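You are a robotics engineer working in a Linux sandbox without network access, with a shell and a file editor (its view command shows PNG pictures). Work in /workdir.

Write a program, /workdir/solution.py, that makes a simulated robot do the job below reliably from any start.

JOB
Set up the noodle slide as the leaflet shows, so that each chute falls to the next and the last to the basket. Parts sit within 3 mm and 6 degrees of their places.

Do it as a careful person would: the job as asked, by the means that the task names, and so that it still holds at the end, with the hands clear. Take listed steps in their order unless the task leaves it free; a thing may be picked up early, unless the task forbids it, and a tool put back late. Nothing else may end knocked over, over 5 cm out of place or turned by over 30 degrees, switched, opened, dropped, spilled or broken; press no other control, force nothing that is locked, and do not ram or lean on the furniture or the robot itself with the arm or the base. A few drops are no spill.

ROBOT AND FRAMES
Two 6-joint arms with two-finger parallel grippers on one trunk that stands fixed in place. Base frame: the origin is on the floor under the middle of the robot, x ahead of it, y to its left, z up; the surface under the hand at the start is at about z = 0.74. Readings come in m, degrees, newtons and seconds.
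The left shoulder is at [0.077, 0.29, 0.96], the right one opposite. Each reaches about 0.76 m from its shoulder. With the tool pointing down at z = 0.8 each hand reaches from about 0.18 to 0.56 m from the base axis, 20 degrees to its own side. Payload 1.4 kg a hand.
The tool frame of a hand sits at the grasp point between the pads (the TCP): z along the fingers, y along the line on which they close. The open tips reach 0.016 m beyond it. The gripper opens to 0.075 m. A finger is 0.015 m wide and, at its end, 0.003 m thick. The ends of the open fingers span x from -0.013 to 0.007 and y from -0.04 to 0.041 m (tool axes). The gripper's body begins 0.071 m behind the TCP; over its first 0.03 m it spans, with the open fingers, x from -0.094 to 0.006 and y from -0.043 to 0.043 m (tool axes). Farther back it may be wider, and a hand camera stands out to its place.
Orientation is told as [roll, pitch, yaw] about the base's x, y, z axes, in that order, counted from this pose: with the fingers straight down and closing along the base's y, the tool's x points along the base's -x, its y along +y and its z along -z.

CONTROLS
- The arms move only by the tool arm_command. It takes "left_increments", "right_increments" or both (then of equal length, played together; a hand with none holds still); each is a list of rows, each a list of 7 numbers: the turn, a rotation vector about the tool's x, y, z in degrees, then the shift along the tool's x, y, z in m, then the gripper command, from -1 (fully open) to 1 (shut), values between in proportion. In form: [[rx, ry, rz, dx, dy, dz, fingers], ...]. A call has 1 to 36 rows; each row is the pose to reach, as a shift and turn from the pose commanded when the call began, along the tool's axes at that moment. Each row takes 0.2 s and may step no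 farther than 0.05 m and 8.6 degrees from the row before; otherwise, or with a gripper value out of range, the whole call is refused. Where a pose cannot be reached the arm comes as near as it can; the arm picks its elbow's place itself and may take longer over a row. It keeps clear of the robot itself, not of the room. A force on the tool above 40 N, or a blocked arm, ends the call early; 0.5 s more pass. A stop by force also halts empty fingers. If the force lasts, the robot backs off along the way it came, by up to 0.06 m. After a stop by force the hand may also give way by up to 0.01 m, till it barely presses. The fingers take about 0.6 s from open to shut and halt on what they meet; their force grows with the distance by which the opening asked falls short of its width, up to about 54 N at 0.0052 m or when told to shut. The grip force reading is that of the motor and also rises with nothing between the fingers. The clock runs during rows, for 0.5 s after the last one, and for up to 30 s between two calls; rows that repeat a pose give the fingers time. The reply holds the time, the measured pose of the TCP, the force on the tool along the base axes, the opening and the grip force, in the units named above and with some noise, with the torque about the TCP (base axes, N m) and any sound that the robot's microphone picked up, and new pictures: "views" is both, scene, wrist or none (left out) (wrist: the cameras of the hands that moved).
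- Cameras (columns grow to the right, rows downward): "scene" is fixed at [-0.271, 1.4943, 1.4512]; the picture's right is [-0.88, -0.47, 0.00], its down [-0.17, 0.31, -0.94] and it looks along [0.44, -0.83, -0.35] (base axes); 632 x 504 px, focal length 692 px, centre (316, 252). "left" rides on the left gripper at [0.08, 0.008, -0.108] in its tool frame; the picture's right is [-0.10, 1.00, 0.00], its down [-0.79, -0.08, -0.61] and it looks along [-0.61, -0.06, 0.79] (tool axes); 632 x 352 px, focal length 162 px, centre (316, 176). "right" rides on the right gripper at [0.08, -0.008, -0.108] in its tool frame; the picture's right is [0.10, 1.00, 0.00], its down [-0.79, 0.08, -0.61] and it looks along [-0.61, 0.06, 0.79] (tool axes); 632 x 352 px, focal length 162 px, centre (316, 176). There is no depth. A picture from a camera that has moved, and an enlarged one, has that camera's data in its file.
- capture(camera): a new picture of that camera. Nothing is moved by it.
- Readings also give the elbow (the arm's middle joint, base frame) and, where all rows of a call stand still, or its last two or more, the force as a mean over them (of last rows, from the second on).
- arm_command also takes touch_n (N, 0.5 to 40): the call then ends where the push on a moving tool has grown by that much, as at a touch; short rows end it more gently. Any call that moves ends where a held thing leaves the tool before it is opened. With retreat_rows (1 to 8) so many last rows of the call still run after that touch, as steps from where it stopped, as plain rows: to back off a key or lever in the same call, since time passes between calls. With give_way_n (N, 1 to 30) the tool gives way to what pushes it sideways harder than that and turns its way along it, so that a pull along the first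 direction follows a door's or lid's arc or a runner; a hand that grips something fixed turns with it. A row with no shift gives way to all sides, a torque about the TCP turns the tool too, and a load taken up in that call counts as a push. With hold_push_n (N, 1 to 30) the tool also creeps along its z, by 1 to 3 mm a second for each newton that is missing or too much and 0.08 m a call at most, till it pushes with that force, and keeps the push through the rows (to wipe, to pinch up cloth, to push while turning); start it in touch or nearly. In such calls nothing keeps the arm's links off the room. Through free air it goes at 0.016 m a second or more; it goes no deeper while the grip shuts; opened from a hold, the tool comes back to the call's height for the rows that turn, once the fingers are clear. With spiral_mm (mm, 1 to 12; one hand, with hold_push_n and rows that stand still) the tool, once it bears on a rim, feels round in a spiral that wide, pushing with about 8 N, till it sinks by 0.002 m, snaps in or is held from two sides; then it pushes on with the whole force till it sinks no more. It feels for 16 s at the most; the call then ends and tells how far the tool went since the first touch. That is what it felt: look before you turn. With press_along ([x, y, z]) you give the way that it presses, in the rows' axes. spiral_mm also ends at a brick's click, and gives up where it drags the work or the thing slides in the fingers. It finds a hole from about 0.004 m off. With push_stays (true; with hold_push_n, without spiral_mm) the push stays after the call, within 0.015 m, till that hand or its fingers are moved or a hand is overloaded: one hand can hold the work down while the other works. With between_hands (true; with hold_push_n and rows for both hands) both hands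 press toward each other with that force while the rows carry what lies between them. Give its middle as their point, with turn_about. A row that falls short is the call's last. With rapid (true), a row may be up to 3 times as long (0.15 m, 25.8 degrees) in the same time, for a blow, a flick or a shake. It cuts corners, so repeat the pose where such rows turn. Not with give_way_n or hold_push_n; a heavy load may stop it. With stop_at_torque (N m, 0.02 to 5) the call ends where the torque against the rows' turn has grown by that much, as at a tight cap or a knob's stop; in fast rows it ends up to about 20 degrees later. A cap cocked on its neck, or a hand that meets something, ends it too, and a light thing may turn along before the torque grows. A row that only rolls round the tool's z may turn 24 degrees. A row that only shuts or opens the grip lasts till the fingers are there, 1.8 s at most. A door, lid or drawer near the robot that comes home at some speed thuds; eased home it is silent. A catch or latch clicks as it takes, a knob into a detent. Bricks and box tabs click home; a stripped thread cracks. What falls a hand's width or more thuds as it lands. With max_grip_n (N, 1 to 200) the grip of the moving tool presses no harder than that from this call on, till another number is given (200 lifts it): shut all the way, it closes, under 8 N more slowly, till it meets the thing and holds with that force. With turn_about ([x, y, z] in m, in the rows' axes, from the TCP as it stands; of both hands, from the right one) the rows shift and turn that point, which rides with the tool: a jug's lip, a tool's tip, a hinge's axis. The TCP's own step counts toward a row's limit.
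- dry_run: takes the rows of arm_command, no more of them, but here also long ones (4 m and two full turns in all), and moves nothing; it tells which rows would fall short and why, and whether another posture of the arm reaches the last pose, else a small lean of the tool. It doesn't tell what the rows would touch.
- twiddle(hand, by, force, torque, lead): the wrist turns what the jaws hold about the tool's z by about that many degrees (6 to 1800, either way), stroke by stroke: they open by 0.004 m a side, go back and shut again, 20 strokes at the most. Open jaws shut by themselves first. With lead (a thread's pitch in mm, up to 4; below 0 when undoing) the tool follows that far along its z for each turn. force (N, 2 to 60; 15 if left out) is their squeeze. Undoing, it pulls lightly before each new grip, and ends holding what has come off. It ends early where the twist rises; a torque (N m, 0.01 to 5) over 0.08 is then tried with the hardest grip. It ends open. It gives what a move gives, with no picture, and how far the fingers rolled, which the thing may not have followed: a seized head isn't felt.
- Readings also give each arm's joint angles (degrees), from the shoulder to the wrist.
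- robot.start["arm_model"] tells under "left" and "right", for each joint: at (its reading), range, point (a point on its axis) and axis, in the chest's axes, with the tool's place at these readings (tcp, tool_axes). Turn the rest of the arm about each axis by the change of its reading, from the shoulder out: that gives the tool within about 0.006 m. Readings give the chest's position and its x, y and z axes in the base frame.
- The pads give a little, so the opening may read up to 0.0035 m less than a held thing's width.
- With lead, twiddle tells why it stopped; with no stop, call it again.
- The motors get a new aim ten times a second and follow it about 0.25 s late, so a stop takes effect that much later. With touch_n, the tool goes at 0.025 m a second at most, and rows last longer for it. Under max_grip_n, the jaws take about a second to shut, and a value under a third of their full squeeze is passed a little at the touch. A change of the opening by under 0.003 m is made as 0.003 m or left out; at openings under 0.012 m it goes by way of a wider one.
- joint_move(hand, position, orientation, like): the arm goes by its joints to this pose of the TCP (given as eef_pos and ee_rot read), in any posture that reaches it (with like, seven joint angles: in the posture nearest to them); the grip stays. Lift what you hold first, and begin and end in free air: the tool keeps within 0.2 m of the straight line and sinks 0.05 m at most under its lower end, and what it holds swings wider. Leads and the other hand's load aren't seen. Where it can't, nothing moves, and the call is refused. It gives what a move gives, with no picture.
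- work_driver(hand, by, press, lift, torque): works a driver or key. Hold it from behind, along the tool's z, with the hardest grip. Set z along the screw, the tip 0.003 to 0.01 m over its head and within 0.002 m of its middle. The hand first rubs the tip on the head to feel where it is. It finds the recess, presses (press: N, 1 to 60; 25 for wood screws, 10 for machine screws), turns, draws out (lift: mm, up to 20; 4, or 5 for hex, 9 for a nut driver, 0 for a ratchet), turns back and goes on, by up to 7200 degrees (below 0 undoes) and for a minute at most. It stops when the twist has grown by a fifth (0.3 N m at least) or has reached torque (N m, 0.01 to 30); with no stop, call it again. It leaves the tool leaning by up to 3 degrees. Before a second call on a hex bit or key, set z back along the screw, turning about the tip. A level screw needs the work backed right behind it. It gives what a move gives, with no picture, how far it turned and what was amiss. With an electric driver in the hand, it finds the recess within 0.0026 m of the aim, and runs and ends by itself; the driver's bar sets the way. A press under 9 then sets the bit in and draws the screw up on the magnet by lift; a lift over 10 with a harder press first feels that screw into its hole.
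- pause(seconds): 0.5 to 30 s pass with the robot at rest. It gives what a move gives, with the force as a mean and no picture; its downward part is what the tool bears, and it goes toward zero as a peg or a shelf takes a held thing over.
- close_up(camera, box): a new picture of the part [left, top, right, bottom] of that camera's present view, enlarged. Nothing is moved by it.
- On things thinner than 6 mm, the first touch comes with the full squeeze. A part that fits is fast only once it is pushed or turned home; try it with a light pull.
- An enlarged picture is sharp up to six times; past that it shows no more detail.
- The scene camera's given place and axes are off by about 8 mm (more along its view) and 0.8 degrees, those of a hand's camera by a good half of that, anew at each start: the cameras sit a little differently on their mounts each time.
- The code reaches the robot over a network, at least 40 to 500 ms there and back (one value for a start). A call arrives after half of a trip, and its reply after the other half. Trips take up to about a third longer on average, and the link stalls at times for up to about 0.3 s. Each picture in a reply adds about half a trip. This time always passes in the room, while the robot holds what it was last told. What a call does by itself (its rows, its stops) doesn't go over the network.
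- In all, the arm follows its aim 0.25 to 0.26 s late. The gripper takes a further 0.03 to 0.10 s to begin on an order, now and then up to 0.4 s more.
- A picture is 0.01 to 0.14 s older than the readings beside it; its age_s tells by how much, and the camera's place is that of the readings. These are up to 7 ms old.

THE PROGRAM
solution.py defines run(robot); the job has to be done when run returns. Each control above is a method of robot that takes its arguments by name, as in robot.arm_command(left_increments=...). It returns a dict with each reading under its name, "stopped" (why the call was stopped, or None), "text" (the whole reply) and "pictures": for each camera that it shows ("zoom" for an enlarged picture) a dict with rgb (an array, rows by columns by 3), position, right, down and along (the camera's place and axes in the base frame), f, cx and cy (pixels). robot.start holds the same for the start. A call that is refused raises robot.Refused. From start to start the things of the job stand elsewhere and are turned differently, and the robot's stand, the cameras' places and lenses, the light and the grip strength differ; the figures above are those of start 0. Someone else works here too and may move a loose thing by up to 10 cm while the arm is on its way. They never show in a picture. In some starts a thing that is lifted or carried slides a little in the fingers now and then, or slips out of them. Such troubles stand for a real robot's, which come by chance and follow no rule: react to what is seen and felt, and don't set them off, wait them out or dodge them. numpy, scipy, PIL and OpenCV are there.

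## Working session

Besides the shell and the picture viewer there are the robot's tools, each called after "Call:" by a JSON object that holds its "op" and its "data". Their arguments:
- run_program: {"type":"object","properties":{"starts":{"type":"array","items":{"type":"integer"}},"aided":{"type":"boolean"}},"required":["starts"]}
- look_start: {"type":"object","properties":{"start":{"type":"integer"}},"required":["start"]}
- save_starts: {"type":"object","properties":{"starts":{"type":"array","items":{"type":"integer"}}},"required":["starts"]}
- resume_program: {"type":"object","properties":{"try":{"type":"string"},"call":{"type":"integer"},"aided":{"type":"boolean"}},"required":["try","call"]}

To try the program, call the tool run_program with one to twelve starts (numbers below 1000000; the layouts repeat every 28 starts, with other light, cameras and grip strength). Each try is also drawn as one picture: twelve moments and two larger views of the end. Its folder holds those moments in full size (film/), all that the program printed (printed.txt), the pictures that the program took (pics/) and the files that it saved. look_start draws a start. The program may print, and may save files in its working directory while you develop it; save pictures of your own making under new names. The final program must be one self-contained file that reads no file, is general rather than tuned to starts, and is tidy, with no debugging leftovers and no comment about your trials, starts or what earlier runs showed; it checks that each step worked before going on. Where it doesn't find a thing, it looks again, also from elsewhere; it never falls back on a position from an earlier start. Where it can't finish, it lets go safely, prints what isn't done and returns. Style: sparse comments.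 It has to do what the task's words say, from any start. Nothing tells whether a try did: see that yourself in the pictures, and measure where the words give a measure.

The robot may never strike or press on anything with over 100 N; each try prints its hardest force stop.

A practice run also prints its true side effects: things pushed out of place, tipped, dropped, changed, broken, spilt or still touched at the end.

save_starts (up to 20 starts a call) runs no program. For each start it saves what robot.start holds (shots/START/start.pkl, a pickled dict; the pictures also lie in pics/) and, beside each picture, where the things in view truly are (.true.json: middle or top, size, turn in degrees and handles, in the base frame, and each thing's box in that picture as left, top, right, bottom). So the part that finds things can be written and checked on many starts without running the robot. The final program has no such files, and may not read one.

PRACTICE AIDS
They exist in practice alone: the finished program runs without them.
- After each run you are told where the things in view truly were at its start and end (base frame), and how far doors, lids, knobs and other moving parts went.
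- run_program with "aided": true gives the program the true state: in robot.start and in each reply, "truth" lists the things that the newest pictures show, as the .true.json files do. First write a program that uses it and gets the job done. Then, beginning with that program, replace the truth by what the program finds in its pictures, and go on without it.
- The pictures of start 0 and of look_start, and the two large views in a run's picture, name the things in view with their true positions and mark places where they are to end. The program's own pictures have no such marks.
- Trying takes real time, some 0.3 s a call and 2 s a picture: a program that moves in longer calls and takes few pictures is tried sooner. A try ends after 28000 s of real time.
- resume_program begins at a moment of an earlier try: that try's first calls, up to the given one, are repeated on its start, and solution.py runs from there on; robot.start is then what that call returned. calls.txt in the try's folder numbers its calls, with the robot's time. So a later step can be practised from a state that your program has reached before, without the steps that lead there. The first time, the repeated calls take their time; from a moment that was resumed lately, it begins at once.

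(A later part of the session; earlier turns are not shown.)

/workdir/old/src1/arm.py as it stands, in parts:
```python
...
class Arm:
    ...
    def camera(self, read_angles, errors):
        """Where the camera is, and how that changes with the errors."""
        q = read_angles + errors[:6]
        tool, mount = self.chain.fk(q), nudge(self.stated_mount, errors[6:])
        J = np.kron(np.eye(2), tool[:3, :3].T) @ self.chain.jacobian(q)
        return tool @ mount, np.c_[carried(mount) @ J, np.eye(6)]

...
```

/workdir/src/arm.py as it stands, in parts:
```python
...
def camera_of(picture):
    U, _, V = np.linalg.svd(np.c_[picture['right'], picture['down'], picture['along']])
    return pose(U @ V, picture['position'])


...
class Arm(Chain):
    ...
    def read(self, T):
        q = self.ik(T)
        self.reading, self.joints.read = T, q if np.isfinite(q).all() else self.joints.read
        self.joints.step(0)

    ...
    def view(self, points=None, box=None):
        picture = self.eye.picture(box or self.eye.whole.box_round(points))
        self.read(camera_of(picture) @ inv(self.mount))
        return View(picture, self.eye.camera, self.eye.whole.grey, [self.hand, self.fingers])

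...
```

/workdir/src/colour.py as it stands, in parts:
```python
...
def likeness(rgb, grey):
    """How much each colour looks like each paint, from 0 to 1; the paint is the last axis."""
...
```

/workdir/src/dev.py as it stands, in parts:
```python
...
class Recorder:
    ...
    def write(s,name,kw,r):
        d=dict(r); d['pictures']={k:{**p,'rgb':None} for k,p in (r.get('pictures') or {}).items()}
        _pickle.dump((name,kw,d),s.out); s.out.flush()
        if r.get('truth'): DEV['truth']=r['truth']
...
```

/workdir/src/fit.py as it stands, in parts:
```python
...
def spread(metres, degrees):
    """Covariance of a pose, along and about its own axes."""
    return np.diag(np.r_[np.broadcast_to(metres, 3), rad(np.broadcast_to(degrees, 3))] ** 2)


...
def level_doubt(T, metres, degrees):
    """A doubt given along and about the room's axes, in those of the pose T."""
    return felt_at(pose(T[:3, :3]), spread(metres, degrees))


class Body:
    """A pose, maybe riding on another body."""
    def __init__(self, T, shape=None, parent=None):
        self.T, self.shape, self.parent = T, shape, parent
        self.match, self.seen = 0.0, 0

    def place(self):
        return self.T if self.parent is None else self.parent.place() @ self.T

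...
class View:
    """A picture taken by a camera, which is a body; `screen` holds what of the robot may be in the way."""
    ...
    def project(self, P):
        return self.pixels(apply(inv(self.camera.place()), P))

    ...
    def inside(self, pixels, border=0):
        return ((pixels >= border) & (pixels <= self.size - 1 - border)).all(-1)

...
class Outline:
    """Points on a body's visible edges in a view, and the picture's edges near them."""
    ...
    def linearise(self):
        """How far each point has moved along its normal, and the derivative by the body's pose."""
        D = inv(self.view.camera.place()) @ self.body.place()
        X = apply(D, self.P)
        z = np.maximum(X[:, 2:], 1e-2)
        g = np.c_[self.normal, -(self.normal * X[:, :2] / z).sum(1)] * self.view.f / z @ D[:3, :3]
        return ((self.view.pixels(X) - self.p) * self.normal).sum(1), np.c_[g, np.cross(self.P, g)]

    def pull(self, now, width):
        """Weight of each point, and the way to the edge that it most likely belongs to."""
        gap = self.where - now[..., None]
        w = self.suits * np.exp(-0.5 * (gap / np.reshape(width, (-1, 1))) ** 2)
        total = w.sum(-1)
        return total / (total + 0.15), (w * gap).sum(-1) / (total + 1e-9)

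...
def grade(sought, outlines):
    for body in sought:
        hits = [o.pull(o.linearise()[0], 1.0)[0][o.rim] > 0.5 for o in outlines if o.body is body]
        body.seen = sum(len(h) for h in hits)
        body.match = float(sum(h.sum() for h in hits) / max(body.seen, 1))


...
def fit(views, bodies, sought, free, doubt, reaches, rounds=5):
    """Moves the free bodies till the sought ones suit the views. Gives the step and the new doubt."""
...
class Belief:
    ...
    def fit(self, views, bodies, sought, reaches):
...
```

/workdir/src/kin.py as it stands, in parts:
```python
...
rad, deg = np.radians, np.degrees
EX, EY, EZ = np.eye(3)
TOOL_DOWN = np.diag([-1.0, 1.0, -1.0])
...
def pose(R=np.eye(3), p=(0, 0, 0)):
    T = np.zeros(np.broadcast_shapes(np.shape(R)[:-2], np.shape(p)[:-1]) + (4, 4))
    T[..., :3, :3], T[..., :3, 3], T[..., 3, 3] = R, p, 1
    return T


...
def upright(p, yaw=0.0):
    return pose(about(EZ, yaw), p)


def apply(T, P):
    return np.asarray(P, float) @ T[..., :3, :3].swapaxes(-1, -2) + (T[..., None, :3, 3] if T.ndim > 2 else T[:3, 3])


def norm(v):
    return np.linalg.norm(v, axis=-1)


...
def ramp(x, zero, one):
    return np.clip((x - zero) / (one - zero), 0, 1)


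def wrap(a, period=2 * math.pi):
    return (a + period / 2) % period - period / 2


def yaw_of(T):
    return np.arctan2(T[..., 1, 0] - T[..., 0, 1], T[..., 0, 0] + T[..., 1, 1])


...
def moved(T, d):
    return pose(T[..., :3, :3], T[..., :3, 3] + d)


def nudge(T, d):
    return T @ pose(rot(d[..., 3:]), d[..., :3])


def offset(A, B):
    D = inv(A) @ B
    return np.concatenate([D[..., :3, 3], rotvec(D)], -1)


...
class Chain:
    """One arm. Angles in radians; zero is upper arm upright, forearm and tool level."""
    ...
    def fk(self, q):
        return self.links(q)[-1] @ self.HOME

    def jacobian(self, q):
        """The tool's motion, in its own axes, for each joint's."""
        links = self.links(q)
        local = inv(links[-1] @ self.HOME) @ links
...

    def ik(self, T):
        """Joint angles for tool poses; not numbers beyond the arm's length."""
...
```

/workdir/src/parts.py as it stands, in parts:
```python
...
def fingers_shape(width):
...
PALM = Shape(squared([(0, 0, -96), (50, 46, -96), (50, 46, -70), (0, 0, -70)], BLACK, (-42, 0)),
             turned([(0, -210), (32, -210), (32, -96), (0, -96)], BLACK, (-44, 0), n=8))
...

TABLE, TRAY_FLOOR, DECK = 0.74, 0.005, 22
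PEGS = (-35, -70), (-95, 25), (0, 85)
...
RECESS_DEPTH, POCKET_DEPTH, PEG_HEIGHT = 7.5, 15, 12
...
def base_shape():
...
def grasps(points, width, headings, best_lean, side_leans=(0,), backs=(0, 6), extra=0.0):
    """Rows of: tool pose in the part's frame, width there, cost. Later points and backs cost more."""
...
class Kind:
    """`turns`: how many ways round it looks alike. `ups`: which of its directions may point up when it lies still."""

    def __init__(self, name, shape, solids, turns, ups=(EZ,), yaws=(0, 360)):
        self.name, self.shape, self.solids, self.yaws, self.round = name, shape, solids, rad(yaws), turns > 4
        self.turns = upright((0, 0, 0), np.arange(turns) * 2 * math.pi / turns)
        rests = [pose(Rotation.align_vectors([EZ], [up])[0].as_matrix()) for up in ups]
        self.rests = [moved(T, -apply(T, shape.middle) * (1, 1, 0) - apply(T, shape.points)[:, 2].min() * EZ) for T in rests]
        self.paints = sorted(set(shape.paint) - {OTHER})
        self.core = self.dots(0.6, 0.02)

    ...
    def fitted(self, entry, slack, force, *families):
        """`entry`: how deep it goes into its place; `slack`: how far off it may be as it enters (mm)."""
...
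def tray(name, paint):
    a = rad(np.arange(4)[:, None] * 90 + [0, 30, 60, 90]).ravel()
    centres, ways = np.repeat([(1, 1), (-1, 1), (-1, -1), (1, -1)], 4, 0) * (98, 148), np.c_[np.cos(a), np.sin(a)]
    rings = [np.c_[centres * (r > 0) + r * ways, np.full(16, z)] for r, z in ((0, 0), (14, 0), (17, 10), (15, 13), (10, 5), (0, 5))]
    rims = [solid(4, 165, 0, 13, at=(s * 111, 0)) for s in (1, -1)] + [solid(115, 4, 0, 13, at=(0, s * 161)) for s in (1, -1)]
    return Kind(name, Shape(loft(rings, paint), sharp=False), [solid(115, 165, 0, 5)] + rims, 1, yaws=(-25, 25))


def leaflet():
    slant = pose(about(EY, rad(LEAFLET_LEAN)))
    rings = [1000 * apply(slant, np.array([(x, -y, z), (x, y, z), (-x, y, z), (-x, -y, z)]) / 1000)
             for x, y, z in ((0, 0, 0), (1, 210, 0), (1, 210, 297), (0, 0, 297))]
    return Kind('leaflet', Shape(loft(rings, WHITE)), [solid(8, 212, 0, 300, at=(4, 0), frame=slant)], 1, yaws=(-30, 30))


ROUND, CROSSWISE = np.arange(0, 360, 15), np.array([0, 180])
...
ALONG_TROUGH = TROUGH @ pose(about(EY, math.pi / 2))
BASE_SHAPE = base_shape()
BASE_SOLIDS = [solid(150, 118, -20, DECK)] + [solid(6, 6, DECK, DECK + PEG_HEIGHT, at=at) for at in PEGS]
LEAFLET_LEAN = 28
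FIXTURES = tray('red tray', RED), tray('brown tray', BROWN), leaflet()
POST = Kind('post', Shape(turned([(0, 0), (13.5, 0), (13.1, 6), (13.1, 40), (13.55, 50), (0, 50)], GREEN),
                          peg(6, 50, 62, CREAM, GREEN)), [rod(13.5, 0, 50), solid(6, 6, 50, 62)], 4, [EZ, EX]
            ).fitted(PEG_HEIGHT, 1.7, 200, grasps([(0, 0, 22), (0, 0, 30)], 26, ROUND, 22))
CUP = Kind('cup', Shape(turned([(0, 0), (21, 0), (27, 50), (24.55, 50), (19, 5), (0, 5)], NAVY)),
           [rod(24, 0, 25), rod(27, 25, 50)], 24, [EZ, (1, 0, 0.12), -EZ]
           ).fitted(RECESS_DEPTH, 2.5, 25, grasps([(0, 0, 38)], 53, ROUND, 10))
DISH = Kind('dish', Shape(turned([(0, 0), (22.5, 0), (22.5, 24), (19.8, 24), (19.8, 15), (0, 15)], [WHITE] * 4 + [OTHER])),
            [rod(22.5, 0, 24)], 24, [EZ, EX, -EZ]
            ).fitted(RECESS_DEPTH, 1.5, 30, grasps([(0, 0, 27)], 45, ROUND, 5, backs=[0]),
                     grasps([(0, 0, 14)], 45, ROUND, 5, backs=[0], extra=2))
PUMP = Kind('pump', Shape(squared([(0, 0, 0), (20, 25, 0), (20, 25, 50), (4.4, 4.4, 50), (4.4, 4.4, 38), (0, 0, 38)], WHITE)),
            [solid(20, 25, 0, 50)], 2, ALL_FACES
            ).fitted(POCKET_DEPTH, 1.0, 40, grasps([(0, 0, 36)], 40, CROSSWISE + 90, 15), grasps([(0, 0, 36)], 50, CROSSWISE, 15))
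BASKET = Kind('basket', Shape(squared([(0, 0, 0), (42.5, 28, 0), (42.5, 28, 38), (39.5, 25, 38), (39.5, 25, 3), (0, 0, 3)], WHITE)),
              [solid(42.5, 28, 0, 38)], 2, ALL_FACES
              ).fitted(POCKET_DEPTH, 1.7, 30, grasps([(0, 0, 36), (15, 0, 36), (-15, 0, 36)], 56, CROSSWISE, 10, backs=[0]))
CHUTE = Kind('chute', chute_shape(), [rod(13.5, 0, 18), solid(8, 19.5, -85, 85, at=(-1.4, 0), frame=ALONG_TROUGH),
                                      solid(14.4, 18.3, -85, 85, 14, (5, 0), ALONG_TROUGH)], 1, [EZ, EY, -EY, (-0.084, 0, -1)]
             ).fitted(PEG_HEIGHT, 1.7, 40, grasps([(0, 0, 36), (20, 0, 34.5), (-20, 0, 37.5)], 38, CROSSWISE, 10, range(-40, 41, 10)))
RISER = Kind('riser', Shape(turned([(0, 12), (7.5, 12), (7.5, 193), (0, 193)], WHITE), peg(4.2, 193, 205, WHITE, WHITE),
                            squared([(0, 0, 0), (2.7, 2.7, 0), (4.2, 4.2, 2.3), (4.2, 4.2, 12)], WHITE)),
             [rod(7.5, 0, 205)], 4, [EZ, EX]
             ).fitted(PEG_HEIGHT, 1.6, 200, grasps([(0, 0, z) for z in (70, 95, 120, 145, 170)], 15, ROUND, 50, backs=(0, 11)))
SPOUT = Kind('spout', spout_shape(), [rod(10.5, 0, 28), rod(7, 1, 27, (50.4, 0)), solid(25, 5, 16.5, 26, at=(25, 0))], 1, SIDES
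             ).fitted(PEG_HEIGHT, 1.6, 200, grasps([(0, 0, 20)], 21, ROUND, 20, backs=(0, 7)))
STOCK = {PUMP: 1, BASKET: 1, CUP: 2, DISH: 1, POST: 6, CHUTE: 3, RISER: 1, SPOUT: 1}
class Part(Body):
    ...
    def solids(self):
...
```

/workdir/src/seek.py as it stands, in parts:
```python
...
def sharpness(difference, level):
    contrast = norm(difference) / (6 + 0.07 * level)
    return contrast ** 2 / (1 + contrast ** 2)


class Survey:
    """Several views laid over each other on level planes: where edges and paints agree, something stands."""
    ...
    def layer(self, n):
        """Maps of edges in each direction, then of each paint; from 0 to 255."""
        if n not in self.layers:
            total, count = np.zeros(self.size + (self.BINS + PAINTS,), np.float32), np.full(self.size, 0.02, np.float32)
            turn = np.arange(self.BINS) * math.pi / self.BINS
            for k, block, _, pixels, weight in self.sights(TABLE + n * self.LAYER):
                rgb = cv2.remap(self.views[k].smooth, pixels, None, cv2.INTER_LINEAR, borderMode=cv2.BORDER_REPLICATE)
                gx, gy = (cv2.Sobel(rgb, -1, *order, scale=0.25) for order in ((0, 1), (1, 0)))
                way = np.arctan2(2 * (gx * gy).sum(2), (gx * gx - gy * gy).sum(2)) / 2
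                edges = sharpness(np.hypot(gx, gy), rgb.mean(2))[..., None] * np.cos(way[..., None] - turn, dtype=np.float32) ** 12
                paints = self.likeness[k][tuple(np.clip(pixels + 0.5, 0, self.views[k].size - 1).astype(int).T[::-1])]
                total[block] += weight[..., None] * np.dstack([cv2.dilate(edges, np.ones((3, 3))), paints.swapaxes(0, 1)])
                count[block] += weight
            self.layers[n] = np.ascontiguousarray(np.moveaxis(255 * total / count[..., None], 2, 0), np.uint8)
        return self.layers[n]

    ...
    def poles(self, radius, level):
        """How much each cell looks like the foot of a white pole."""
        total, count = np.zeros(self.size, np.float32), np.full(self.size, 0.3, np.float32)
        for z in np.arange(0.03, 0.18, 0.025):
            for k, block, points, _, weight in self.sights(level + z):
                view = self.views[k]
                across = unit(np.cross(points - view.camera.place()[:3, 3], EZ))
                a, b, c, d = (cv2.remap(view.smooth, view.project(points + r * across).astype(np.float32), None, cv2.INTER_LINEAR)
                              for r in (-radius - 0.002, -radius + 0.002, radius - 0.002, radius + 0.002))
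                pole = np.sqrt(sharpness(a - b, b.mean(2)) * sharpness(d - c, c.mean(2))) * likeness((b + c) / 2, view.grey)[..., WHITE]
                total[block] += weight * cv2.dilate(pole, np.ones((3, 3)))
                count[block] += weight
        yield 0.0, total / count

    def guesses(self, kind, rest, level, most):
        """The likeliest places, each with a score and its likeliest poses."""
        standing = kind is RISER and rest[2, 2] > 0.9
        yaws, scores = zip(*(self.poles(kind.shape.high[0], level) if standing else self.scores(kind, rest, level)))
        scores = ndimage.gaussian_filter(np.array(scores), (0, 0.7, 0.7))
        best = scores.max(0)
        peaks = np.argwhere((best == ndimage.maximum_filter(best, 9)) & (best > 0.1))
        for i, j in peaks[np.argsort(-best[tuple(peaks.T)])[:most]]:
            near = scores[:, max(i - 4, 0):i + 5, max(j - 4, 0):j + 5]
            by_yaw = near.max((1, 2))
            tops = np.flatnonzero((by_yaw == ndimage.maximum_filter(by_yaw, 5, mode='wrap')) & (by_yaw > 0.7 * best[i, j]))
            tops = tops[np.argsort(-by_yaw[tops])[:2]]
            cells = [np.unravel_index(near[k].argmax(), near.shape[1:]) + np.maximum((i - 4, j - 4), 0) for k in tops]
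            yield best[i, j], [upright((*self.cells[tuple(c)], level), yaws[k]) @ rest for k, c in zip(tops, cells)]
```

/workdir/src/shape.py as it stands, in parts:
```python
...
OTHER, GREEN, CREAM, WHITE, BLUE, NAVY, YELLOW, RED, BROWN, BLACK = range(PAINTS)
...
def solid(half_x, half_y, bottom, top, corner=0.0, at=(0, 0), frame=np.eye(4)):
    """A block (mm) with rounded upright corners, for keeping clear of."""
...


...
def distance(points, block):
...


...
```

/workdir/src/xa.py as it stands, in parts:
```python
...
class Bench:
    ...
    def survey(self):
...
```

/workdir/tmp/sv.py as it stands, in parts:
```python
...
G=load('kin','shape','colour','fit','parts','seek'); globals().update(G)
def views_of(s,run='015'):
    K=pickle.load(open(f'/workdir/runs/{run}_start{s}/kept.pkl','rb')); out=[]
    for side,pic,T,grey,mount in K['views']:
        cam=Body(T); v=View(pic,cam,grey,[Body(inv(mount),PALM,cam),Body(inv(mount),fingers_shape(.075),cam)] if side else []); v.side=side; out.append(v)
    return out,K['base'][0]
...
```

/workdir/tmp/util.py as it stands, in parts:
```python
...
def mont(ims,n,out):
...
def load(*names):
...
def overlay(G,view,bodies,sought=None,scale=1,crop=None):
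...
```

```bash
cd /workdir/src && cat >> seek.py <<'E'


def level_at(p, things):
    """The height of what a thing would stand on here."""
    heights = [TABLE]
    for thing in things:
        if thing.kind.floor and (np.abs(apply(inv(thing.T), p)[:2]) < thing.shape.high[:2]).all():
            heights.append(TABLE + thing.kind.floor)
    return max(heights)


def overlap(part, things):
    points = apply(part.place(), part.kind.core)
    return max([np.mean(distance(points, block) < 0.001) for thing in things if thing is not part
                for block in thing.solids() if not thing.kind.floor or thing.kind is BASE] + [0])


def settle(views, things, part, starts, doubt, reaches):
    """Moves a part to the best fit from several starts."""
    tries, bodies = [], [t for t in things if t is not part] + [part]
    for part.T in starts:
        fit(views, bodies, [part], [part], doubt, reaches)
        tries.append((part.detail, dict(vars(part))))
    vars(part).update(max(tries, key=lambda t: t[0])[1])
    return part


def candidates(survey, things, kind, rest, most):
    for _, starts in survey.guesses(kind, rest, TABLE + 0.003, most):
        part = Part(kind, starts[0])
        centre = apply(part.T, kind.shape.middle)
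        rise = (TABLE if kind.floor else level_at(centre, things)) - TABLE - 0.003
        starts = [moved(T, rise * EZ) for T in starts]
        part.T = starts[0]
        if overlap(part, things) < 0.1:
            views = [v for v in survey.views if v.inside(v.project(centre), -60)]
            doubt = level_doubt(part.T, [0.006, 0.006, 0.002], [1.5, 1.5, 15])
            yield settle(views, things, part, starts, doubt, (10, 5, 3))
E
python3 - <<'E'
s=open('fit.py').read()
s=s.replace("""        hits = [o.pull(o.linearise()[0], 1.0)[0][o.rim] > 0.5 for o in outlines if o.body is body]
        body.seen = sum(len(h) for h in hits)
        body.match = float(sum(h.sum() for h in hits) / max(body.seen, 1))
""","""        own = [o for o in outlines if o.body is body]
        weight = np.concatenate([o.pull(o.linearise()[0], 1.0)[0] for o in own] + [[0]])
        rim = np.concatenate([o.rim for o in own] + [[True]])
        body.seen, body.match, body.detail = rim.sum(), np.mean(weight[rim] > 0.5), weight.mean()
""")
s=s.replace("self.match, self.seen = 0.0, 0","self.match, self.detail, self.seen = 0.0, 0.0, 0")
open('fit.py','w').write(s)
s=open('parts.py').read()
s=s.replace("turns, ups=(EZ,), yaws=(0, 360)):\n","turns, ups=(EZ,), yaws=(0, 360), floor=0):\n")
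s=s.replace("        self.turns = upright((0, 0, 0), np.arange(turns) * 2 * math.pi / turns)\n","        self.turns, self.floor = upright((0, 0, 0), np.arange(turns) * 2 * math.pi / turns), floor / 1000\n")
s=s.replace("+ rims, 1, yaws=(-25, 25))","+ rims, 1, yaws=(-25, 25), floor=5)")
s=s.replace("""BASE_SHAPE = base_shape()
BASE_SOLIDS = [solid(150, 118, -20, DECK)] + [solid(6, 6, DECK, DECK + PEG_HEIGHT, at=at) for at in PEGS]
LEAFLET_LEAN = 28
""","""BASE = Kind('base', base_shape(), [solid(150, 118, -20, DECK)] + [solid(6, 6, DECK, DECK + PEG_HEIGHT, at=at) for at in PEGS],
            1, floor=DECK)
""")
s=s.replace("rad(LEAFLET_LEAN)","rad(28)").replace("TABLE, TRAY_FLOOR, DECK = 0.74, 0.005, 22","TABLE, DECK = 0.74, 22")
open('parts.py','w').write(s)
E
cd ../tmp && sed -i "s/def views_of(s,run='015')/def views_of(s,run='016')/" sv.py && cat > sk.py <<'E'
from sv import *
import time
NAMES={'post':'post piece','cup':'dipping cup','dish':'spring onion dish','pump':'water pump','basket':'noodle basket','chute':'bamboo chute','riser':'riser pipe','base':'noodle slide base'}
def truth(s):
    things={}
    for c in ['scene','left','right']:
        for t in json.load(open(f'/workdir/shots/{s}/pics/000_{c}.true.json'))['things']: things[(t['name'],tuple(t['centre']))]=t
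    return list(things.values())
def describe(part,tr,G):
    kind=part.kind; T=G@part.T
    c=apply(T,kind.shape.middle); ts=[t for t in tr if t['name']==NAMES.get(kind.name)]
    if ts:
        t=min(ts,key=lambda t:norm(c[:2]-t['centre'][:2])); d=1000*norm(c[:2]-t['centre'][:2])
        return '%.0f/%.0f'%(d,wrap(deg(yaw_of(T))-t['yaw'],360/len(kind.turns))) if d<20 else 'X'
    return '(%.0f %.0f %.0f)'%(*1000*T[:2,3],deg(yaw_of(T)))
def gauge(B,tr):
    t=[t for t in tr if t['name']==NAMES['base']][0]; return upright((*t['centre'][:2],0.74),rad(t['yaw']))@inv(B)
if __name__=='__main__':
  for s in map(int,sys.argv[1:]):
    vs,B=views_of(s); t0=time.time(); S=Survey(vs[:12],(0.22,-0.75),(0.85,0.8)); tr=truth(s); things=[Part(BASE,B)]; G=gauge(B,tr)
    for kind in (*FIXTURES,CHUTE,POST,CUP,BASKET,PUMP,SPOUT,DISH,RISER):
        n=STOCK.get(kind,1); out=[]
        for rest in kind.rests[:3 if kind is CHUTE and s==13 else 1]:
          for part in candidates(S,things,kind,rest,n+6):
            out.append('%.2f/%.2f:%s'%(part.match,part.detail,describe(part,tr,G)))
            if part.match>0.65 and overlap(part,things)<0.1: things.append(part); out[-1]+='*'
        print(s,kind.name,'%.1fs'%(time.time()-t0),*out)
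E
python3 sk.py 7 13
```

```text
7 red tray 2.3s 0.82/0.69:(461 -405 -1)* 0.37/0.34:(463 -366 -3) 0.23/0.24:(460 -470 -3) 0.36/0.35:(462 -341 -2) 0.62/0.53:(467 -406 -0) 0.16/0.17:(384 -361 -3)
7 brown tray 3.0s 0.83/0.63:(461 276 1)* 0.39/0.33:(458 334 1) 0.19/0.22:(442 509 8) 0.27/0.26:(442 470 8) 0.35/0.30:(456 398 4) 0.30/0.28:(455 435 4) 0.35/0.33:(428 599 0)
7 leaflet 8.2s 0.25/0.25:(582 -455 -1) 0.22/0.21:(580 -351 -4) 0.48/0.42:(640 -3 2) 0.23/0.22:(576 -482 -1) 0.70/0.57:(644 -58 3)* 0.35/0.31:(585 -316 -1) 0.22/0.22:(582 -417 -0)
7 chute 11.7s 0.44/0.44:5/1 0.53/0.47:6/0 0.35/0.33:X 0.75/0.63:8/1* 0.12/0.12:X 0.07/0.09:X 0.15/0.13:X 0.09/0.10:X 0.05/0.08:X
7 post 12.9s 0.90/0.69:4/2* 0.92/0.69:4/-1* 0.86/0.69:4/1* 0.86/0.69:5/3* 0.82/0.64:5/-1* 0.81/0.65:4/-0* 0.18/0.16:X 0.16/0.16:X 0.18/0.30:X 0.14/0.13:X 0.14/0.14:X
7 cup 13.0s 0.77/0.62:4/-3* 0.77/0.62:6/-5*
7 basket 13.6s 0.72/0.60:10/1* 0.36/0.35:X 0.34/0.34:X 0.38/0.37:X 0.39/0.39:X 0.38/0.36:X 0.46/0.39:X
7 pump 14.0s 0.96/0.78:4/1* 0.30/0.41:X 0.23/0.30:X 0.46/0.43:X 0.55/0.45:X
7 spout 14.3s 0.76/0.61:(503 -383 42)*
7 dish 14.4s 0.37/0.33:X 0.31/0.34:X 0.29/0.30:X 0.39/0.37:X 0.34/0.34:X 0.42/0.36:X
7 riser 17.0s 0.04/0.08:X 0.14/0.13:X 0.21/0.24:X 0.08/0.08:X 0.32/0.29:X 0.35/0.32:X 0.38/0.33:X
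13 red tray 2.6s 0.81/0.65:(513 -364 -1)* 0.46/0.41:(511 -286 0) 0.35/0.33:(513 -425 -1) 0.22/0.23:(507 -491 -4) 0.19/0.20:(553 -339 20) 0.28/0.27:(479 -358 -11)
13 brown tray 3.4s 0.84/0.69:(517 322 -0)* 0.40/0.37:(517 371 1) 0.20/0.22:(505 522 6) 0.12/0.18:(482 588 19) 0.20/0.22:(508 485 6) 0.11/0.15:(455 568 0) 0.28/0.27:(514 451 3)
13 leaflet 8.8s 0.19/0.20:(632 -321 -1) 0.34/0.31:(630 -202 1) 0.32/0.26:(631 -229 -2) 0.34/0.32:(633 -292 -1) 0.23/0.23:(629 -252 0) 0.25/0.24:(634 -178 -1) 0.35/0.32:(633 -155 -2)
13 chute 14.4s 0.69/0.58:3/-1* 0.68/0.59:2/-0* 0.38/0.35:7/167 0.13/0.15:X 0.09/0.12:X 0.85/0.66:2/174* 0.14/0.17:X 0.17/0.18:X 0.15/0.18:X 0.16/0.19:X 0.16/0.18:X 0.17/0.18:X 0.14/0.18:X
13 post 15.6s 0.62/0.53:5/-5 0.80/0.65:6/3* 0.61/0.56:5/-6 0.61/0.53:4/-8 0.68/0.60:5/-0* 0.73/0.61:4/2* 0.12/0.24:X 0.29/0.28:X
13 cup 15.7s 0.86/0.70:7/2* 0.77/0.66:7/3*
13 basket 16.3s 0.88/0.70:4/-0* 0.45/0.43:X 0.49/0.45:X 0.47/0.40:X 0.40/0.41:X 0.44/0.45:X 0.29/0.37:X
13 pump 16.7s 0.79/0.67:4/-1* 0.48/0.41:X 0.42/0.41:X 0.25/0.32:X 0.39/0.39:X 0.54/0.49:X
13 spout 17.1s 0.73/0.61:(566 -313 -7)*
13 dish 17.3s 0.45/0.43:X 0.46/0.42:X 0.42/0.38:X 0.44/0.45:X 0.62/0.47:X 0.50/0.50:X 0.44/0.39:X
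13 riser 20.0s 0.76/0.62:5/8* 0.36/0.35:X 0.37/0.34:X 0.29/0.28:X 0.32/0.35:X 0.36/0.33:X 0.32/0.30:X
```

```bash
cd /workdir/tmp && cat > v3.py <<'E'
from sk import *
s=7; vs,B=views_of(s); S=Survey(vs[:12],(0.22,-0.75),(0.85,0.8)); things=[Part(BASE,B)]
for kind in FIXTURES[:2]: things+=list(candidates(S,things,kind,kind.rests[0],1))
ch=list(candidates(S,things,CHUTE,CHUTE.rests[0],2)); things+=ch
ims=[overlay(G,v,things) for v in vs[1:5]]
L=S.layer(4); a=np.dstack([L[:8].max(0)]*3); b=np.dstack([L[8+WHITE],L[8+GREEN],L[8+CREAM]])
ims+=[a,b]
mont(ims,2,'a.png')
E
python3 v3.py
```

```text
(no output)
```

View /workdir/tmp/a.png

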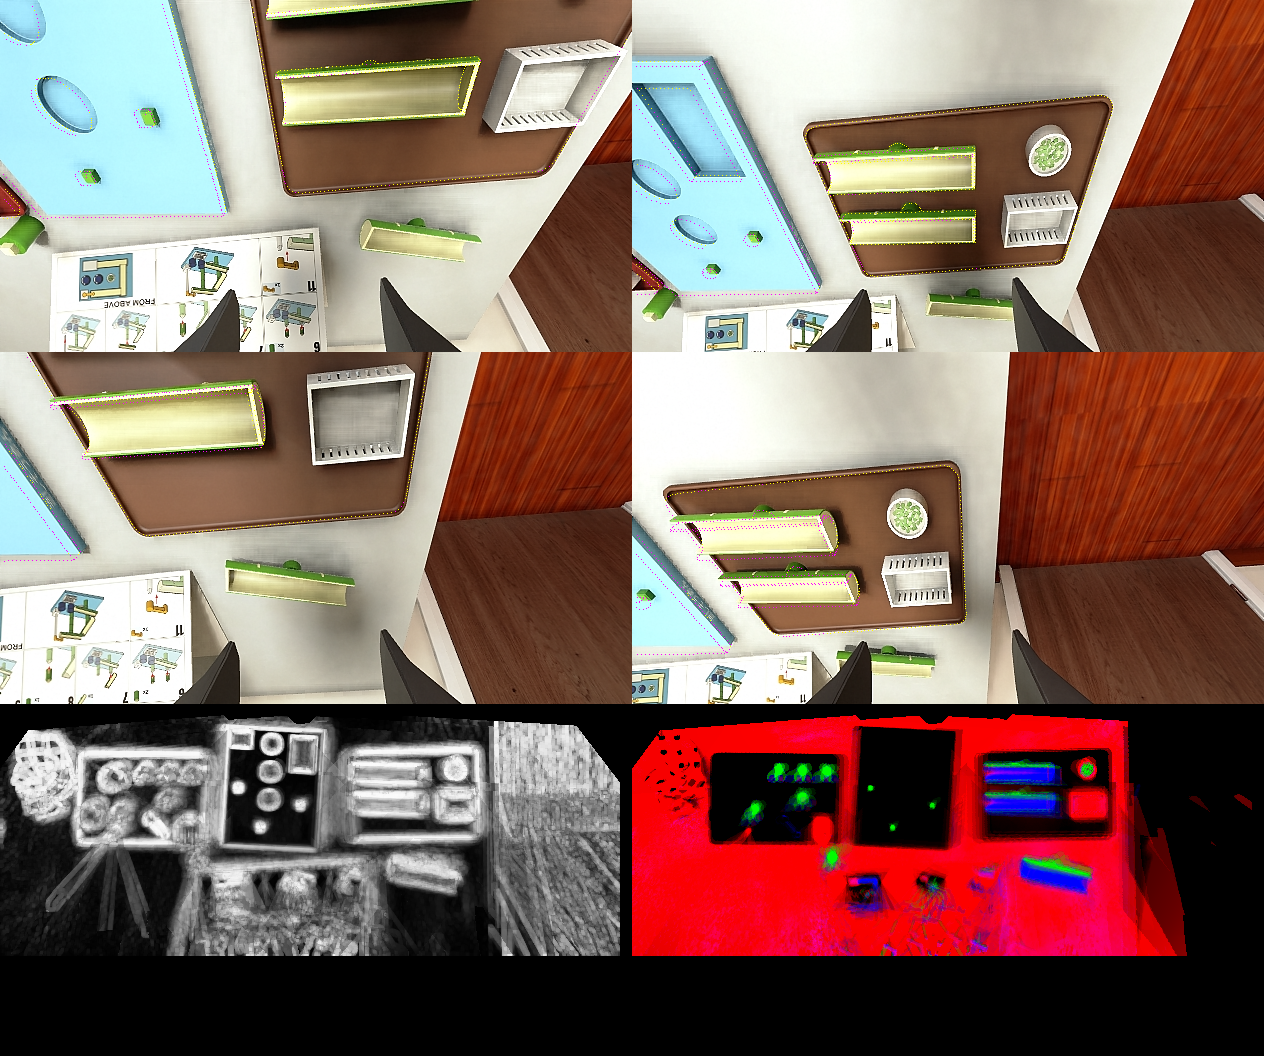

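```bash
cd /workdir && cat runs/016_start7/log.txt | cut -c1-200; cd tmp; cat > v4.py <<'E'
from sk import *
for s in 7,0,13:
  vs,B=views_of(s)
  for k,v in enumerate(vs[:12]):
    b=Part(BASE,B); T=v.camera.T
    fit([v],[b],[b],[v.camera],spread(0.004,1),(30,12,5,3))
    if b.seen>100: print(s,k,b.seen,round(b.match,2),(offset(T,v.camera.T)*[1e3,1e3,1e3,57.3,57.3,57.3]).round(1))
E
python3 v4.py
```

```text
[3 p1 2s] base [0.33, 0.91, 0.51, 0.61]
[4 p2 3s] sight left 0.98 437 [ 0.2  0.4 -1.3  0.2  0.   0.1] (429 -84 740 y176 t0)
[6 p3 5s] sight left 0.95 415 [ 9.  -2.7 -2.   0.2 -1.5  1.7] (418 -85 740 y173 t0)
[8 p4 7s] sight left 0.99 425 [ 2.7  1.9  3.2 -0.1  1.4 -0.2] (425 -81 740 y174 t0)
[10 p5 8s] sight left 0.97 535 [ 2.  -5.1 -8.5  0.2 -0.4 -0.1] (419 -79 740 y175 t0)
[12 p6 10s] sight left 1.0 226 [-0.9  0.3 -1.6 -0.   0.1 -0.3] (418 -78 740 y175 t0)
[13 p7 10s] fingers 0.84 270 [ 1.2 -0.3  0.3  0.2 -0.4  0.2] [-0.2  2.9  0.5  0.2  0.2 -0.3]
[13 p7 10s] errors [0.76 0.31 1.16 1.95 0.72 1.62] [ 3.4  1.3 -7.  -0.   0.3 -0.4] [0.8 0.7 0.5 0.2 0.2 0.2]
[28 p14 22s] sight right 0.99 439 [10.3  0.1 -4.9 -1.1  1.4 -1.6] (427 -72 740 y176 t0)
[30 p15 24s] sight right 0.98 473 [ 0.  -0.2  1.3 -0.3  0.2 -0.2] (428 -71 740 y176 t0)
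[32 p16 26s] sight right 0.99 473 [ 0.4 -0.2  1.9  0.1  0.2  0. ] (431 -68 740 y177 t0)
[34 p17 28s] sight right 0.95 600 [-2.1 -0.2 -1.7  0.1  0.2 -0.7] (431 -69 740 y177 t0)
[36 p18 29s] sight right 0.98 241 [-0.2 -0.  -0.3 -0.   0.1 -0.1] (431 -69 740 y177 t0)
[37 p19 30s] fingers 0.84 262 [ 0.1 -0.1  0.2 -0.1 -0.5 -0.2] [ 1.5  1.  -0.   0.2 -0.4  0.4]
[37 p19 30s] errors [ 1.93 -0.28  0.39 -1.29  0.08 -1.63] [ 3.4  4.1 -1.3  0.1 -0.5  0.1] [0.8 0.7 0.6 0.2 0.2 0.2]
[51 p26 40s] scene 0.98 533 (431 -70 740 y177 t0) [1.4 1.8 0.2 0.  0.  0.2]
7 0 439 0.99 [-1.5 -0.5 -2.1 -0.2 -0.   0.2]
7 1 217 0.96 [-2.4 -0.7 -2.4 -0.6 -0.3 -0.3]
7 2 245 0.97 [-1.8  1.  -0.9 -0.5 -0.3 -0.3]
7 6 426 0.98 [ 0.7 -0.7 -0.  -0.2 -0.2  0.1]
7 7 278 0.96 [ 0.7 -1.5 -2.1 -0.2 -0.1  0. ]
7 8 405 0.84 [-0.3  0.5 -3.4 -0.2  0.2  0.2]
7 9 189 0.92 [-3.8  0.8 -3.9 -0.1  0.3  0.2]
7 10 232 0.73 [-4.  -1.2 -3.3 -0.5  0.5  0.4]
0 0 328 0.97 [-0.6 -0.2  0.  -0.2  0.1 -0.1]
0 1 370 0.98 [-0.6 -1.  -1.2 -0.3 -0.  -0. ]
0 2 322 0.94 [-1.7 -0.7 -1.9 -0.3 -0.1  0.1]
0 3 204 0.96 [-0.3 -1.4 -2.8 -0.3 -0.1  0. ]
0 4 224 0.94 [-1.1 -1.2 -3.1 -0.3 -0.1  0. ]
0 6 323 0.97 [ 0.1 -0.3 -0.5 -0.2 -0.2  0.1]
0 7 400 0.94 [ 1.4  0.8 -2.  -0.2  0.1  0. ]
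0 8 294 0.96 [ 0.6 -0.  -0.9 -0.4  0.3  0.1]
0 9 222 0.94 [ 0.6  0.  -0.6 -0.4  0.5  0.3]
0 10 215 0.83 [-0.4  0.  -0.1 -0.5  0.5  0.4]
13 0 340 0.97 [-0.5 -0.3  0.2 -0.2  0.2 -0. ]
13 1 331 0.98 [-0.4  2.1 -1.7 -0.2  0.2 -0.1]
13 2 296 0.93 [-1.6  0.7 -0.5 -0.4  0.1 -0.1]
13 3 154 0.95 [-1.9  0.7 -0.6 -0.4 -0.1 -0.3]
13 4 177 0.92 [-1.9  1.4 -0.9 -0.5 -0.  -0.2]
13 6 319 0.97 [-0.2 -0.7 -0.6 -0.1 -0.2  0. ]
13 7 360 0.99 [ 1.3 -0.9 -2.1 -0.4  0.1  0.1]
13 8 312 0.98 [ 0.6 -0.1 -1.6 -0.4  0.2  0.3]
13 9 243 0.98 [-0.1  0.2 -1.3 -0.4  0.4  0.4]
13 10 240 0.87 [-0.4  0.1 -0.4 -0.6  0.5  0.4]
```

```bash
cd /workdir && ls runs/016_start7/pics | head -8; cat runs/016_start7/pics/$(ls runs/016_start7/pics | grep json | sed -n 5p); cd tmp; cat > sag.py <<'E'
from sk import *
G2=load('kin','shape','colour','fit','parts','arm'); camera_of=G2['camera_of']
from scipy.optimize import least_squares
def calls(path):
    out=[]; f=open(path,'rb')
    while True:
        try: out.append(pickle.load(f))
        except EOFError: return out
import os
if not os.path.exists('sag.pkl'):
  data={}
  for s in 0,2,5,7,10,13:
    d=f'/workdir/runs/016_start{s}'; C=calls(d+'/calls.pkl'); files=sorted(f for f in glob.glob(d+'/pics/*zoom*.png')); vs,B=views_of(s); st=C[0][2]; k=0; rows=[]
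    zs=[(kw,r) for n,kw,r in C if n=='close_up']; assert len(zs)==len(files),(len(zs),len(files))
    for (kw,r),f in zip(zs,files):
        side=kw['camera']
        if side=='scene': continue
        pic=dict(r['pictures']['zoom'],rgb=np.array(Image.open(f).convert('RGB')))
        rd=pose(Rotation.from_euler('xyz',st[side+'_ee_rot'],degrees=True).as_matrix()@TOOL_DOWN,st[side+'_eef_pos']); mount=inv(rd)@camera_of(st['pictures'][side])
        ch=Chain(1 if side=='left' else -1); q=ch.ik(camera_of(pic)@inv(mount))
        cam=Body(camera_of(pic)); v=View(pic,cam,vs[0 if side=='left' else 6].grey,[Body(inv(mount),PALM,cam),Body(inv(mount),fingers_shape(.075),cam)]); b=Part(BASE,B)
        _,D=fit([v],[b],[b],[cam],spread(0.012,3),(80,40,16,6,3))
        if b.seen>170 and b.match>0.85: rows.append((side,q,mount,inv(B)@cam.T,D))
    data[s]=(B,rows); print(s,len(rows))
  pickle.dump(data,open('sag.pkl','wb'))
data=pickle.load(open('sag.pkl','rb'))
def lever(ch,q,back):
    J=ch.jacobian(q); T=ch.fk(q); v=J[:3]+np.cross(J[3:].T,[0,0,-back]).T
    return (T[:3,:3]@v)[2]
def solve(s,c,back=0.1,show=False):
    B,rows=data[s]; pre=[]
    for side,q,mount,Tc,D in rows:
        ch=Chain(1 if side=='left' else -1); pre.append((ch,q-np.array(c)*lever(ch,q,back),mount,Tc,np.linalg.cholesky(inv(D+spread(0.0004,0.08))).T))
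    def res(x,raw=False):
        out=[]; Bx=nudge(B,np.r_[x[24:26],0,0,0,x[26]])
        for ch,q,mount,Tc,L in pre:
            k=0 if ch.root[1]>0 else 12
            o=offset(Bx@Tc,ch.fk(q+x[k:k+6])@nudge(mount,x[k+6:k+12])); out.append(o if raw else L@o)
        if raw: return np.array(out)
        w=np.tile(np.r_[[rad(2)]*6,[0.004]*3,[rad(0.5)]*3],2)
        return np.r_[np.concatenate(out),x[:24]/w]
    r=least_squares(res,np.zeros(27),method='lm',max_nfev=120)
    return r.fun,res(r.x,True)
def total(c,back=0.1): return np.concatenate([solve(s,c,back)[0] for s in data])
c=np.zeros(6); r=total(c); print((r**2).sum(),len(r))
J=np.array([(total(c+0.02*np.eye(6)[k])-r)/0.02 for k in range(1,6)]).T
d=-np.linalg.lstsq(J,r,rcond=None)[0]; print(d,np.sqrt(np.diag(inv(J.T@J)))); c[1:]=d; print((total(c)**2).sum())
for cc in np.zeros(6),c: print(np.concatenate([solve(s,cc)[1] for s in data]).std(0)*[1e3,1e3,1e3,57.3,57.3,57.3])
E
python3 sag.py
```

```text
000_left.json
000_left.png
000_right.json
000_right.png
000_scene.json
000_scene.png
004_zoom.json
004_zoom.png
{"position": [0.2327, 0.1421, 1.0846], "right": [0.4246, 0.9053, 0.0151], "down": [0.5523, -0.2722, 0.788], "along": [0.7174, -0.3263, -0.6156], "f": 365.7, "cx": 476.2, "cy": 288.8, "age_s": 0.113}0 21
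2 21
5 19
7 18
10 19
13 20
885.4335581685237 852
[ 0.0151 -0.0007  0.0957 -0.1437  0.3305] [0.0033 0.0139 0.015  0.026  0.2568]
742.7198337275781
[1.8011 1.492  1.3445 0.283  0.2582 0.2256]
[1.5666 1.3384 1.2365 0.2477 0.2234 0.1903]
```

```bash
cd /workdir/src && python3 - <<'E'
s=open('seek.py').read()
s=s.replace("""                paints = self.likeness[k][tuple(np.clip(pixels + 0.5, 0, self.views[k].size - 1).astype(int).T[::-1])]
                total[block] += weight[..., None] * np.dstack([cv2.dilate(edges, np.ones((3, 3))), paints.swapaxes(0, 1)])
""","""                edges = cv2.dilate(edges * (steep > 0.6 * cv2.dilate(steep, np.ones((3, 3))))[..., None], np.ones((3, 3)))
                paints = self.likeness[k][tuple(np.clip(pixels + 0.5, 0, self.views[k].size - 1).astype(int).T[::-1])].swapaxes(0, 1)
                paints[..., OTHER] = np.minimum(edges[..., :3].max(2), edges[..., 3:6].max(2))
                total[block] += weight[..., None] * np.dstack([np.maximum(edges - 0.5 * np.roll(edges, self.BINS // 2, 2), 0), paints])
""")
s=s.replace("""                edges = sharpness(np.hypot(gx, gy), rgb.mean(2))[..., None] * np.cos""","""                steep = norm(np.hypot(gx, gy))
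                edges = sharpness(steep, rgb.mean(2))[..., None] * np.cos""")
s=s.replace("contrast = norm(difference) / (6","contrast = difference / (6")
s=s.replace("sharpness(a - b, b.mean(2)) * sharpness(d - c, c.mean(2))","sharpness(norm(a - b), b.mean(2)) * sharpness(norm(d - c), c.mean(2))")
s=s.replace("def guesses(self, kind, rest, level, most):","def guesses(self, kind, rest, level):").replace("peaks[np.argsort(-best[tuple(peaks.T)])[:most]]","peaks[np.argsort(-best[tuple(peaks.T)])[:80]]")
s=s.replace("""    for _, starts in survey.guesses(kind, rest, TABLE + 0.003, most):""","""    for score, starts in survey.guesses(kind, rest, TABLE + 0.003):""")
s=s.replace("""            yield settle(views, things, part, starts, doubt, (10, 5, 3))
""","""            part.score = score  #DBG
            yield settle(views, things, part, starts, doubt, (10, 5, 3))
            most -= 1
            if not most:
                return
""")
open('seek.py','w').write(s)
s=open('parts.py').read()
s=s.replace("yaws=(0, 360), floor=0):","yaws=(0, 360), floor=0, paints=None):").replace("self.paints = sorted(set(shape.paint) - {OTHER})","self.paints = paints or sorted(set(shape.paint))")
s=s.replace("frame=slant)], 1, yaws=(-30, 30))","frame=slant)], 1,\n                yaws=(-30, 30), paints=[OTHER])")
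s=s.replace("24, [EZ, EX, -EZ]\n            ).fitted(RECESS_DEPTH, 1.5","24, paints=[GREEN]\n            ).fitted(RECESS_DEPTH, 1.5")
s=s.replace(""",
                     grasps([(0, 0, 14)], 45, ROUND, 5, backs=[0], extra=2))""",")")
open('parts.py','w').write(s)
E
cd ../tmp && python3 - <<'E'
s=open('sk.py').read()
s=s.replace("vs,B=views_of(s); t0=time.time(); S=","vs,B=views_of(s); t0=time.time(); bb=Part(BASE,B)\n    for v in vs[:12]: fit([v],[bb],[bb],[v.camera],spread(0.002,0.4),(20,8,3)) if len(Outline(v,bb,[bb])) else 0\n    S=")
s=s.replace("'%.2f/%.2f:%s'%(part.match,part.detail,","'%.2f/%.2f:%s'%(part.score,part.match,").replace("n+6","n+3")
open('sk.py','w').write(s)
E
python3 sk.py 7 13 10
```

```text
7 red tray 2.8s 0.63/0.84:(460 -405 -1)* 0.42/0.29:(462 -368 -3) 0.35/0.17:(461 -473 -4) 0.17/0.18:(379 -360 -4)
7 brown tray 3.2s 0.51/0.84:(463 269 0)* 0.36/0.23:(462 334 2) 0.29/0.17:(446 516 7) 0.28/0.23:(446 465 10)
7 leaflet 9.2s 0.24/0.21:(341 -406 -2) 0.22/0.26:(342 -393 -1) 0.21/0.24:(341 -473 -0) 0.21/0.21:(341 -445 -1)
7 chute 12.4s 0.79/0.69:3/1* 0.69/0.76:2/0* 0.44/0.83:4/1* 0.18/0.14:X 0.18/0.13:X 0.15/0.06:X
7 post 13.8s 0.63/0.87:4/0* 0.60/0.93:3/0* 0.57/0.93:2/2* 0.56/0.78:3/0* 0.50/0.75:3/8* 0.46/0.90:2/4* 0.29/0.17:X 0.19/0.22:X 0.15/0.11:X
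7 cup 13.9s 0.91/0.77:5/3* 0.85/0.66:3/7*
7 basket 14.3s 0.78/0.85:4/1* 0.49/0.40:X 0.46/0.39:X 0.45/0.36:X
7 pump 14.6s 0.79/0.95:2/0* 0.55/0.41:X 0.51/0.29:X 0.51/0.27:X
7 spout 15.0s 0.68/0.76:(501 -383 42)*
7 dish 15.0s 0.39/0.93:4/3*
7 riser 17.5s 0.89/0.04:X 0.87/0.05:X 0.86/0.35:X 0.86/0.22:X
13 red tray 2.8s 0.59/0.83:(513 -360 -1)* 0.41/0.54:(513 -332 -0) 0.32/0.45:(512 -282 0) 0.29/0.21:(515 -423 -1)
13 brown tray 3.3s 0.51/0.90:(519 320 -0)* 0.34/0.38:(519 366 0) 0.29/0.33:(518 395 1) 0.25/0.41:(520 283 1)
13 leaflet 9.1s 0.25/0.43:(394 -373 -0) 0.25/0.34:(394 -331 0) 0.25/0.35:(394 -351 -0) 0.25/0.35:(394 -310 -1)
13 chute 16.0s 0.71/0.81:1/-0* 0.67/0.84:2/-1* 0.57/0.39:5/167 0.33/0.40:X 0.20/0.14:X 0.18/0.09:X 0.64/0.87:3/171* 0.19/0.13:X 0.19/0.17:X 0.19/0.12:X 0.19/0.20:X 0.19/0.12:X 0.21/0.14:X 0.20/0.17:X 0.19/0.20:X 0.15/0.12:X 0.14/0.07:X 0.14/0.14:X
13 post 17.5s 0.61/0.86:3/-0* 0.58/0.92:3/-1* 0.57/0.91:3/0* 0.54/0.92:3/-0* 0.54/0.92:2/4* 0.53/0.95:4/-0* 0.26/0.27:X 0.25/0.21:X 0.25/0.13:X
13 cup 17.7s 0.90/0.83:4/-7* 0.89/0.80:3/2*
13 basket 18.2s 0.84/0.97:3/-0* 0.49/0.47:X 0.49/0.45:X 0.45/0.46:X
13 pump 18.5s 0.72/0.95:2/-1* 0.53/0.42:X 0.52/0.52:X 0.52/0.34:X
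13 spout 18.9s 0.67/0.83:(566 -310 -7)*
13 dish 19.1s 0.38/0.89:2/3* 0.10/0.30:X
13 riser 21.7s 0.88/0.90:3/13* 0.85/0.30:X 0.85/0.30:X 0.84/0.36:X
10 red tray 2.9s 0.55/0.70:(516 -310 -0)* 0.31/0.13:(518 -364 -1) 0.27/0.20:(516 -246 -1) 0.26/0.19:(520 -395 3)
10 brown tray 3.4s 0.44/0.86:(508 363 -4)* 0.28/0.14:(509 416 -4) 0.24/0.18:(513 450 0) 0.23/0.21:(495 554 7)
10 leaflet 9.6s 0.24/0.32:(394 -282 -1) 0.24/0.26:(399 -261 -3) 0.23/0.26:(398 -302 -3) 0.23/0.28:(396 -361 -3)
10 chute 13.1s 0.68/0.66:1/0* 0.66/0.79:0/-0* 0.54/0.84:2/0* 0.18/0.15:X 0.18/0.14:X 0.15/0.08:X
10 post 14.7s 0.58/0.79:1/-3* 0.56/0.81:1/4* 0.56/0.88:1/1* 0.55/0.76:1/1* 0.51/0.82:1/-43* 0.39/0.69:1/7* 0.22/0.08:X 0.17/0.11:X 0.16/0.03:X
10 cup 14.9s 0.87/0.68:2/-2* 0.85/0.82:4/-2*
10 basket 15.4s 0.78/0.96:1/1* 0.49/0.31:X 0.46/0.40:X 0.43/0.46:X
10 pump 15.8s 0.72/0.88:0/-1* 0.56/0.43:X 0.52/0.24:X 0.51/0.28:X
10 spout 16.2s 0.65/0.75:(614 -304 109)*
10 dish 16.4s 0.37/0.78:1/3* 0.11/0.21:X
10 riser 19.4s 0.81/0.30:X 0.80/0.27:X 0.79/0.26:X 0.79/0.28:X
```

```bash
cd /workdir/src && python3 - <<'E'
s=open('seek.py').read()
a=s.index("                a, b, c, d = (cv2.remap"); b=s.index("                total[block] += weight * cv2.dilate(pole")
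s=s[:a]+"""                inner, outer = (radius - 0.002) * across, (radius + 0.002) * across
                a, b, c, d, middle, above = (
                    cv2.remap(view.smooth, view.project(points + step).astype(np.float32), None, cv2.INTER_LINEAR)
                    for step in (-outer, -inner, inner, outer, 0, 0.012 * EZ))
                sides = np.minimum(sharpness(norm(a - b), b.mean(2)), sharpness(norm(d - c), c.mean(2)))
                even = 1 - sharpness(norm(middle - above), middle.mean(2))
                pole = sides * even * likeness(middle, view.grey)[..., WHITE] * ramp(np.minimum(b, c).mean(2) / (middle.mean(2) + 1), 0.3, 0.6)
"""+s[b:]
s=s.replace("""        rise = (TABLE if kind.floor else level_at(centre, things)) - TABLE - 0.003
        starts = [moved(T, rise * EZ) for T in starts]
        part.T = starts[0]
        if overlap(part, things) < 0.1:""","""        level = level_at(centre, things)
        starts = [moved(T, (level - TABLE - 0.003) * EZ) for T in starts]
        part.T = starts[0]
        if overlap(part, things) < 0.1 and (level == TABLE or kind in STOCK):""")
open('seek.py','w').write(s)
E
cd ../tmp; python3 sk.py 7 13 10 0 2 5 | grep -E 'leaflet|riser'
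```

```text
7 leaflet 9.1s 0.17/0.23:(346 -581 2) 0.15/0.23:(348 -621 1) 0.15/0.21:(346 -602 2) 0.14/0.25:(365 -583 7)
7 riser 18.4s 0.75/0.13:X 0.73/0.03:X 0.71/0.05:X 0.63/0.85:2/3*
13 leaflet 9.5s 0.19/0.29:(393 -542 -4) 0.18/0.28:(391 -529 -3) 0.17/0.26:(399 -509 -4) 0.17/0.24:(400 -546 -4)
13 riser 22.7s 0.68/0.90:3/13* 0.48/0.35:X 0.47/0.40:X 0.42/0.36:X
10 leaflet 8.5s 0.14/0.23:(397 -502 -2) 0.13/0.18:(414 -500 5) 0.13/0.19:(395 -519 -1) 0.13/0.17:(415 -523 5)
10 riser 17.9s 0.64/0.72:3/12* 0.40/0.24:X 0.40/0.33:X 0.38/0.23:X
0 leaflet 8.6s 0.15/0.21:(396 -474 -5) 0.14/0.13:(397 -151 6) 0.14/0.17:(398 -495 -5) 0.13/0.98:(726 -25 -4)*
0 riser 17.6s 0.68/0.39:X 0.66/0.86:3/-10* 0.49/0.22:X 0.41/0.27:X
2 leaflet 8.4s 0.17/0.22:(397 -531 -2) 0.16/0.20:(395 -551 -3) 0.14/0.25:(398 -573 -2) 0.14/0.99:(721 -24 -5)*
2 riser 17.3s 0.73/0.90:0/20* 0.68/0.79:X* 0.46/0.34:X 0.44/0.00:X
5 leaflet 8.7s 0.15/0.17:(396 -495 -5) 0.14/0.22:(399 -147 0) 0.14/0.18:(395 -520 -4) 0.13/0.98:(701 -9 12)*
5 riser 17.6s 0.66/0.80:1/-10* 0.45/0.41:X 0.44/0.29:X 0.42/0.00:X
```

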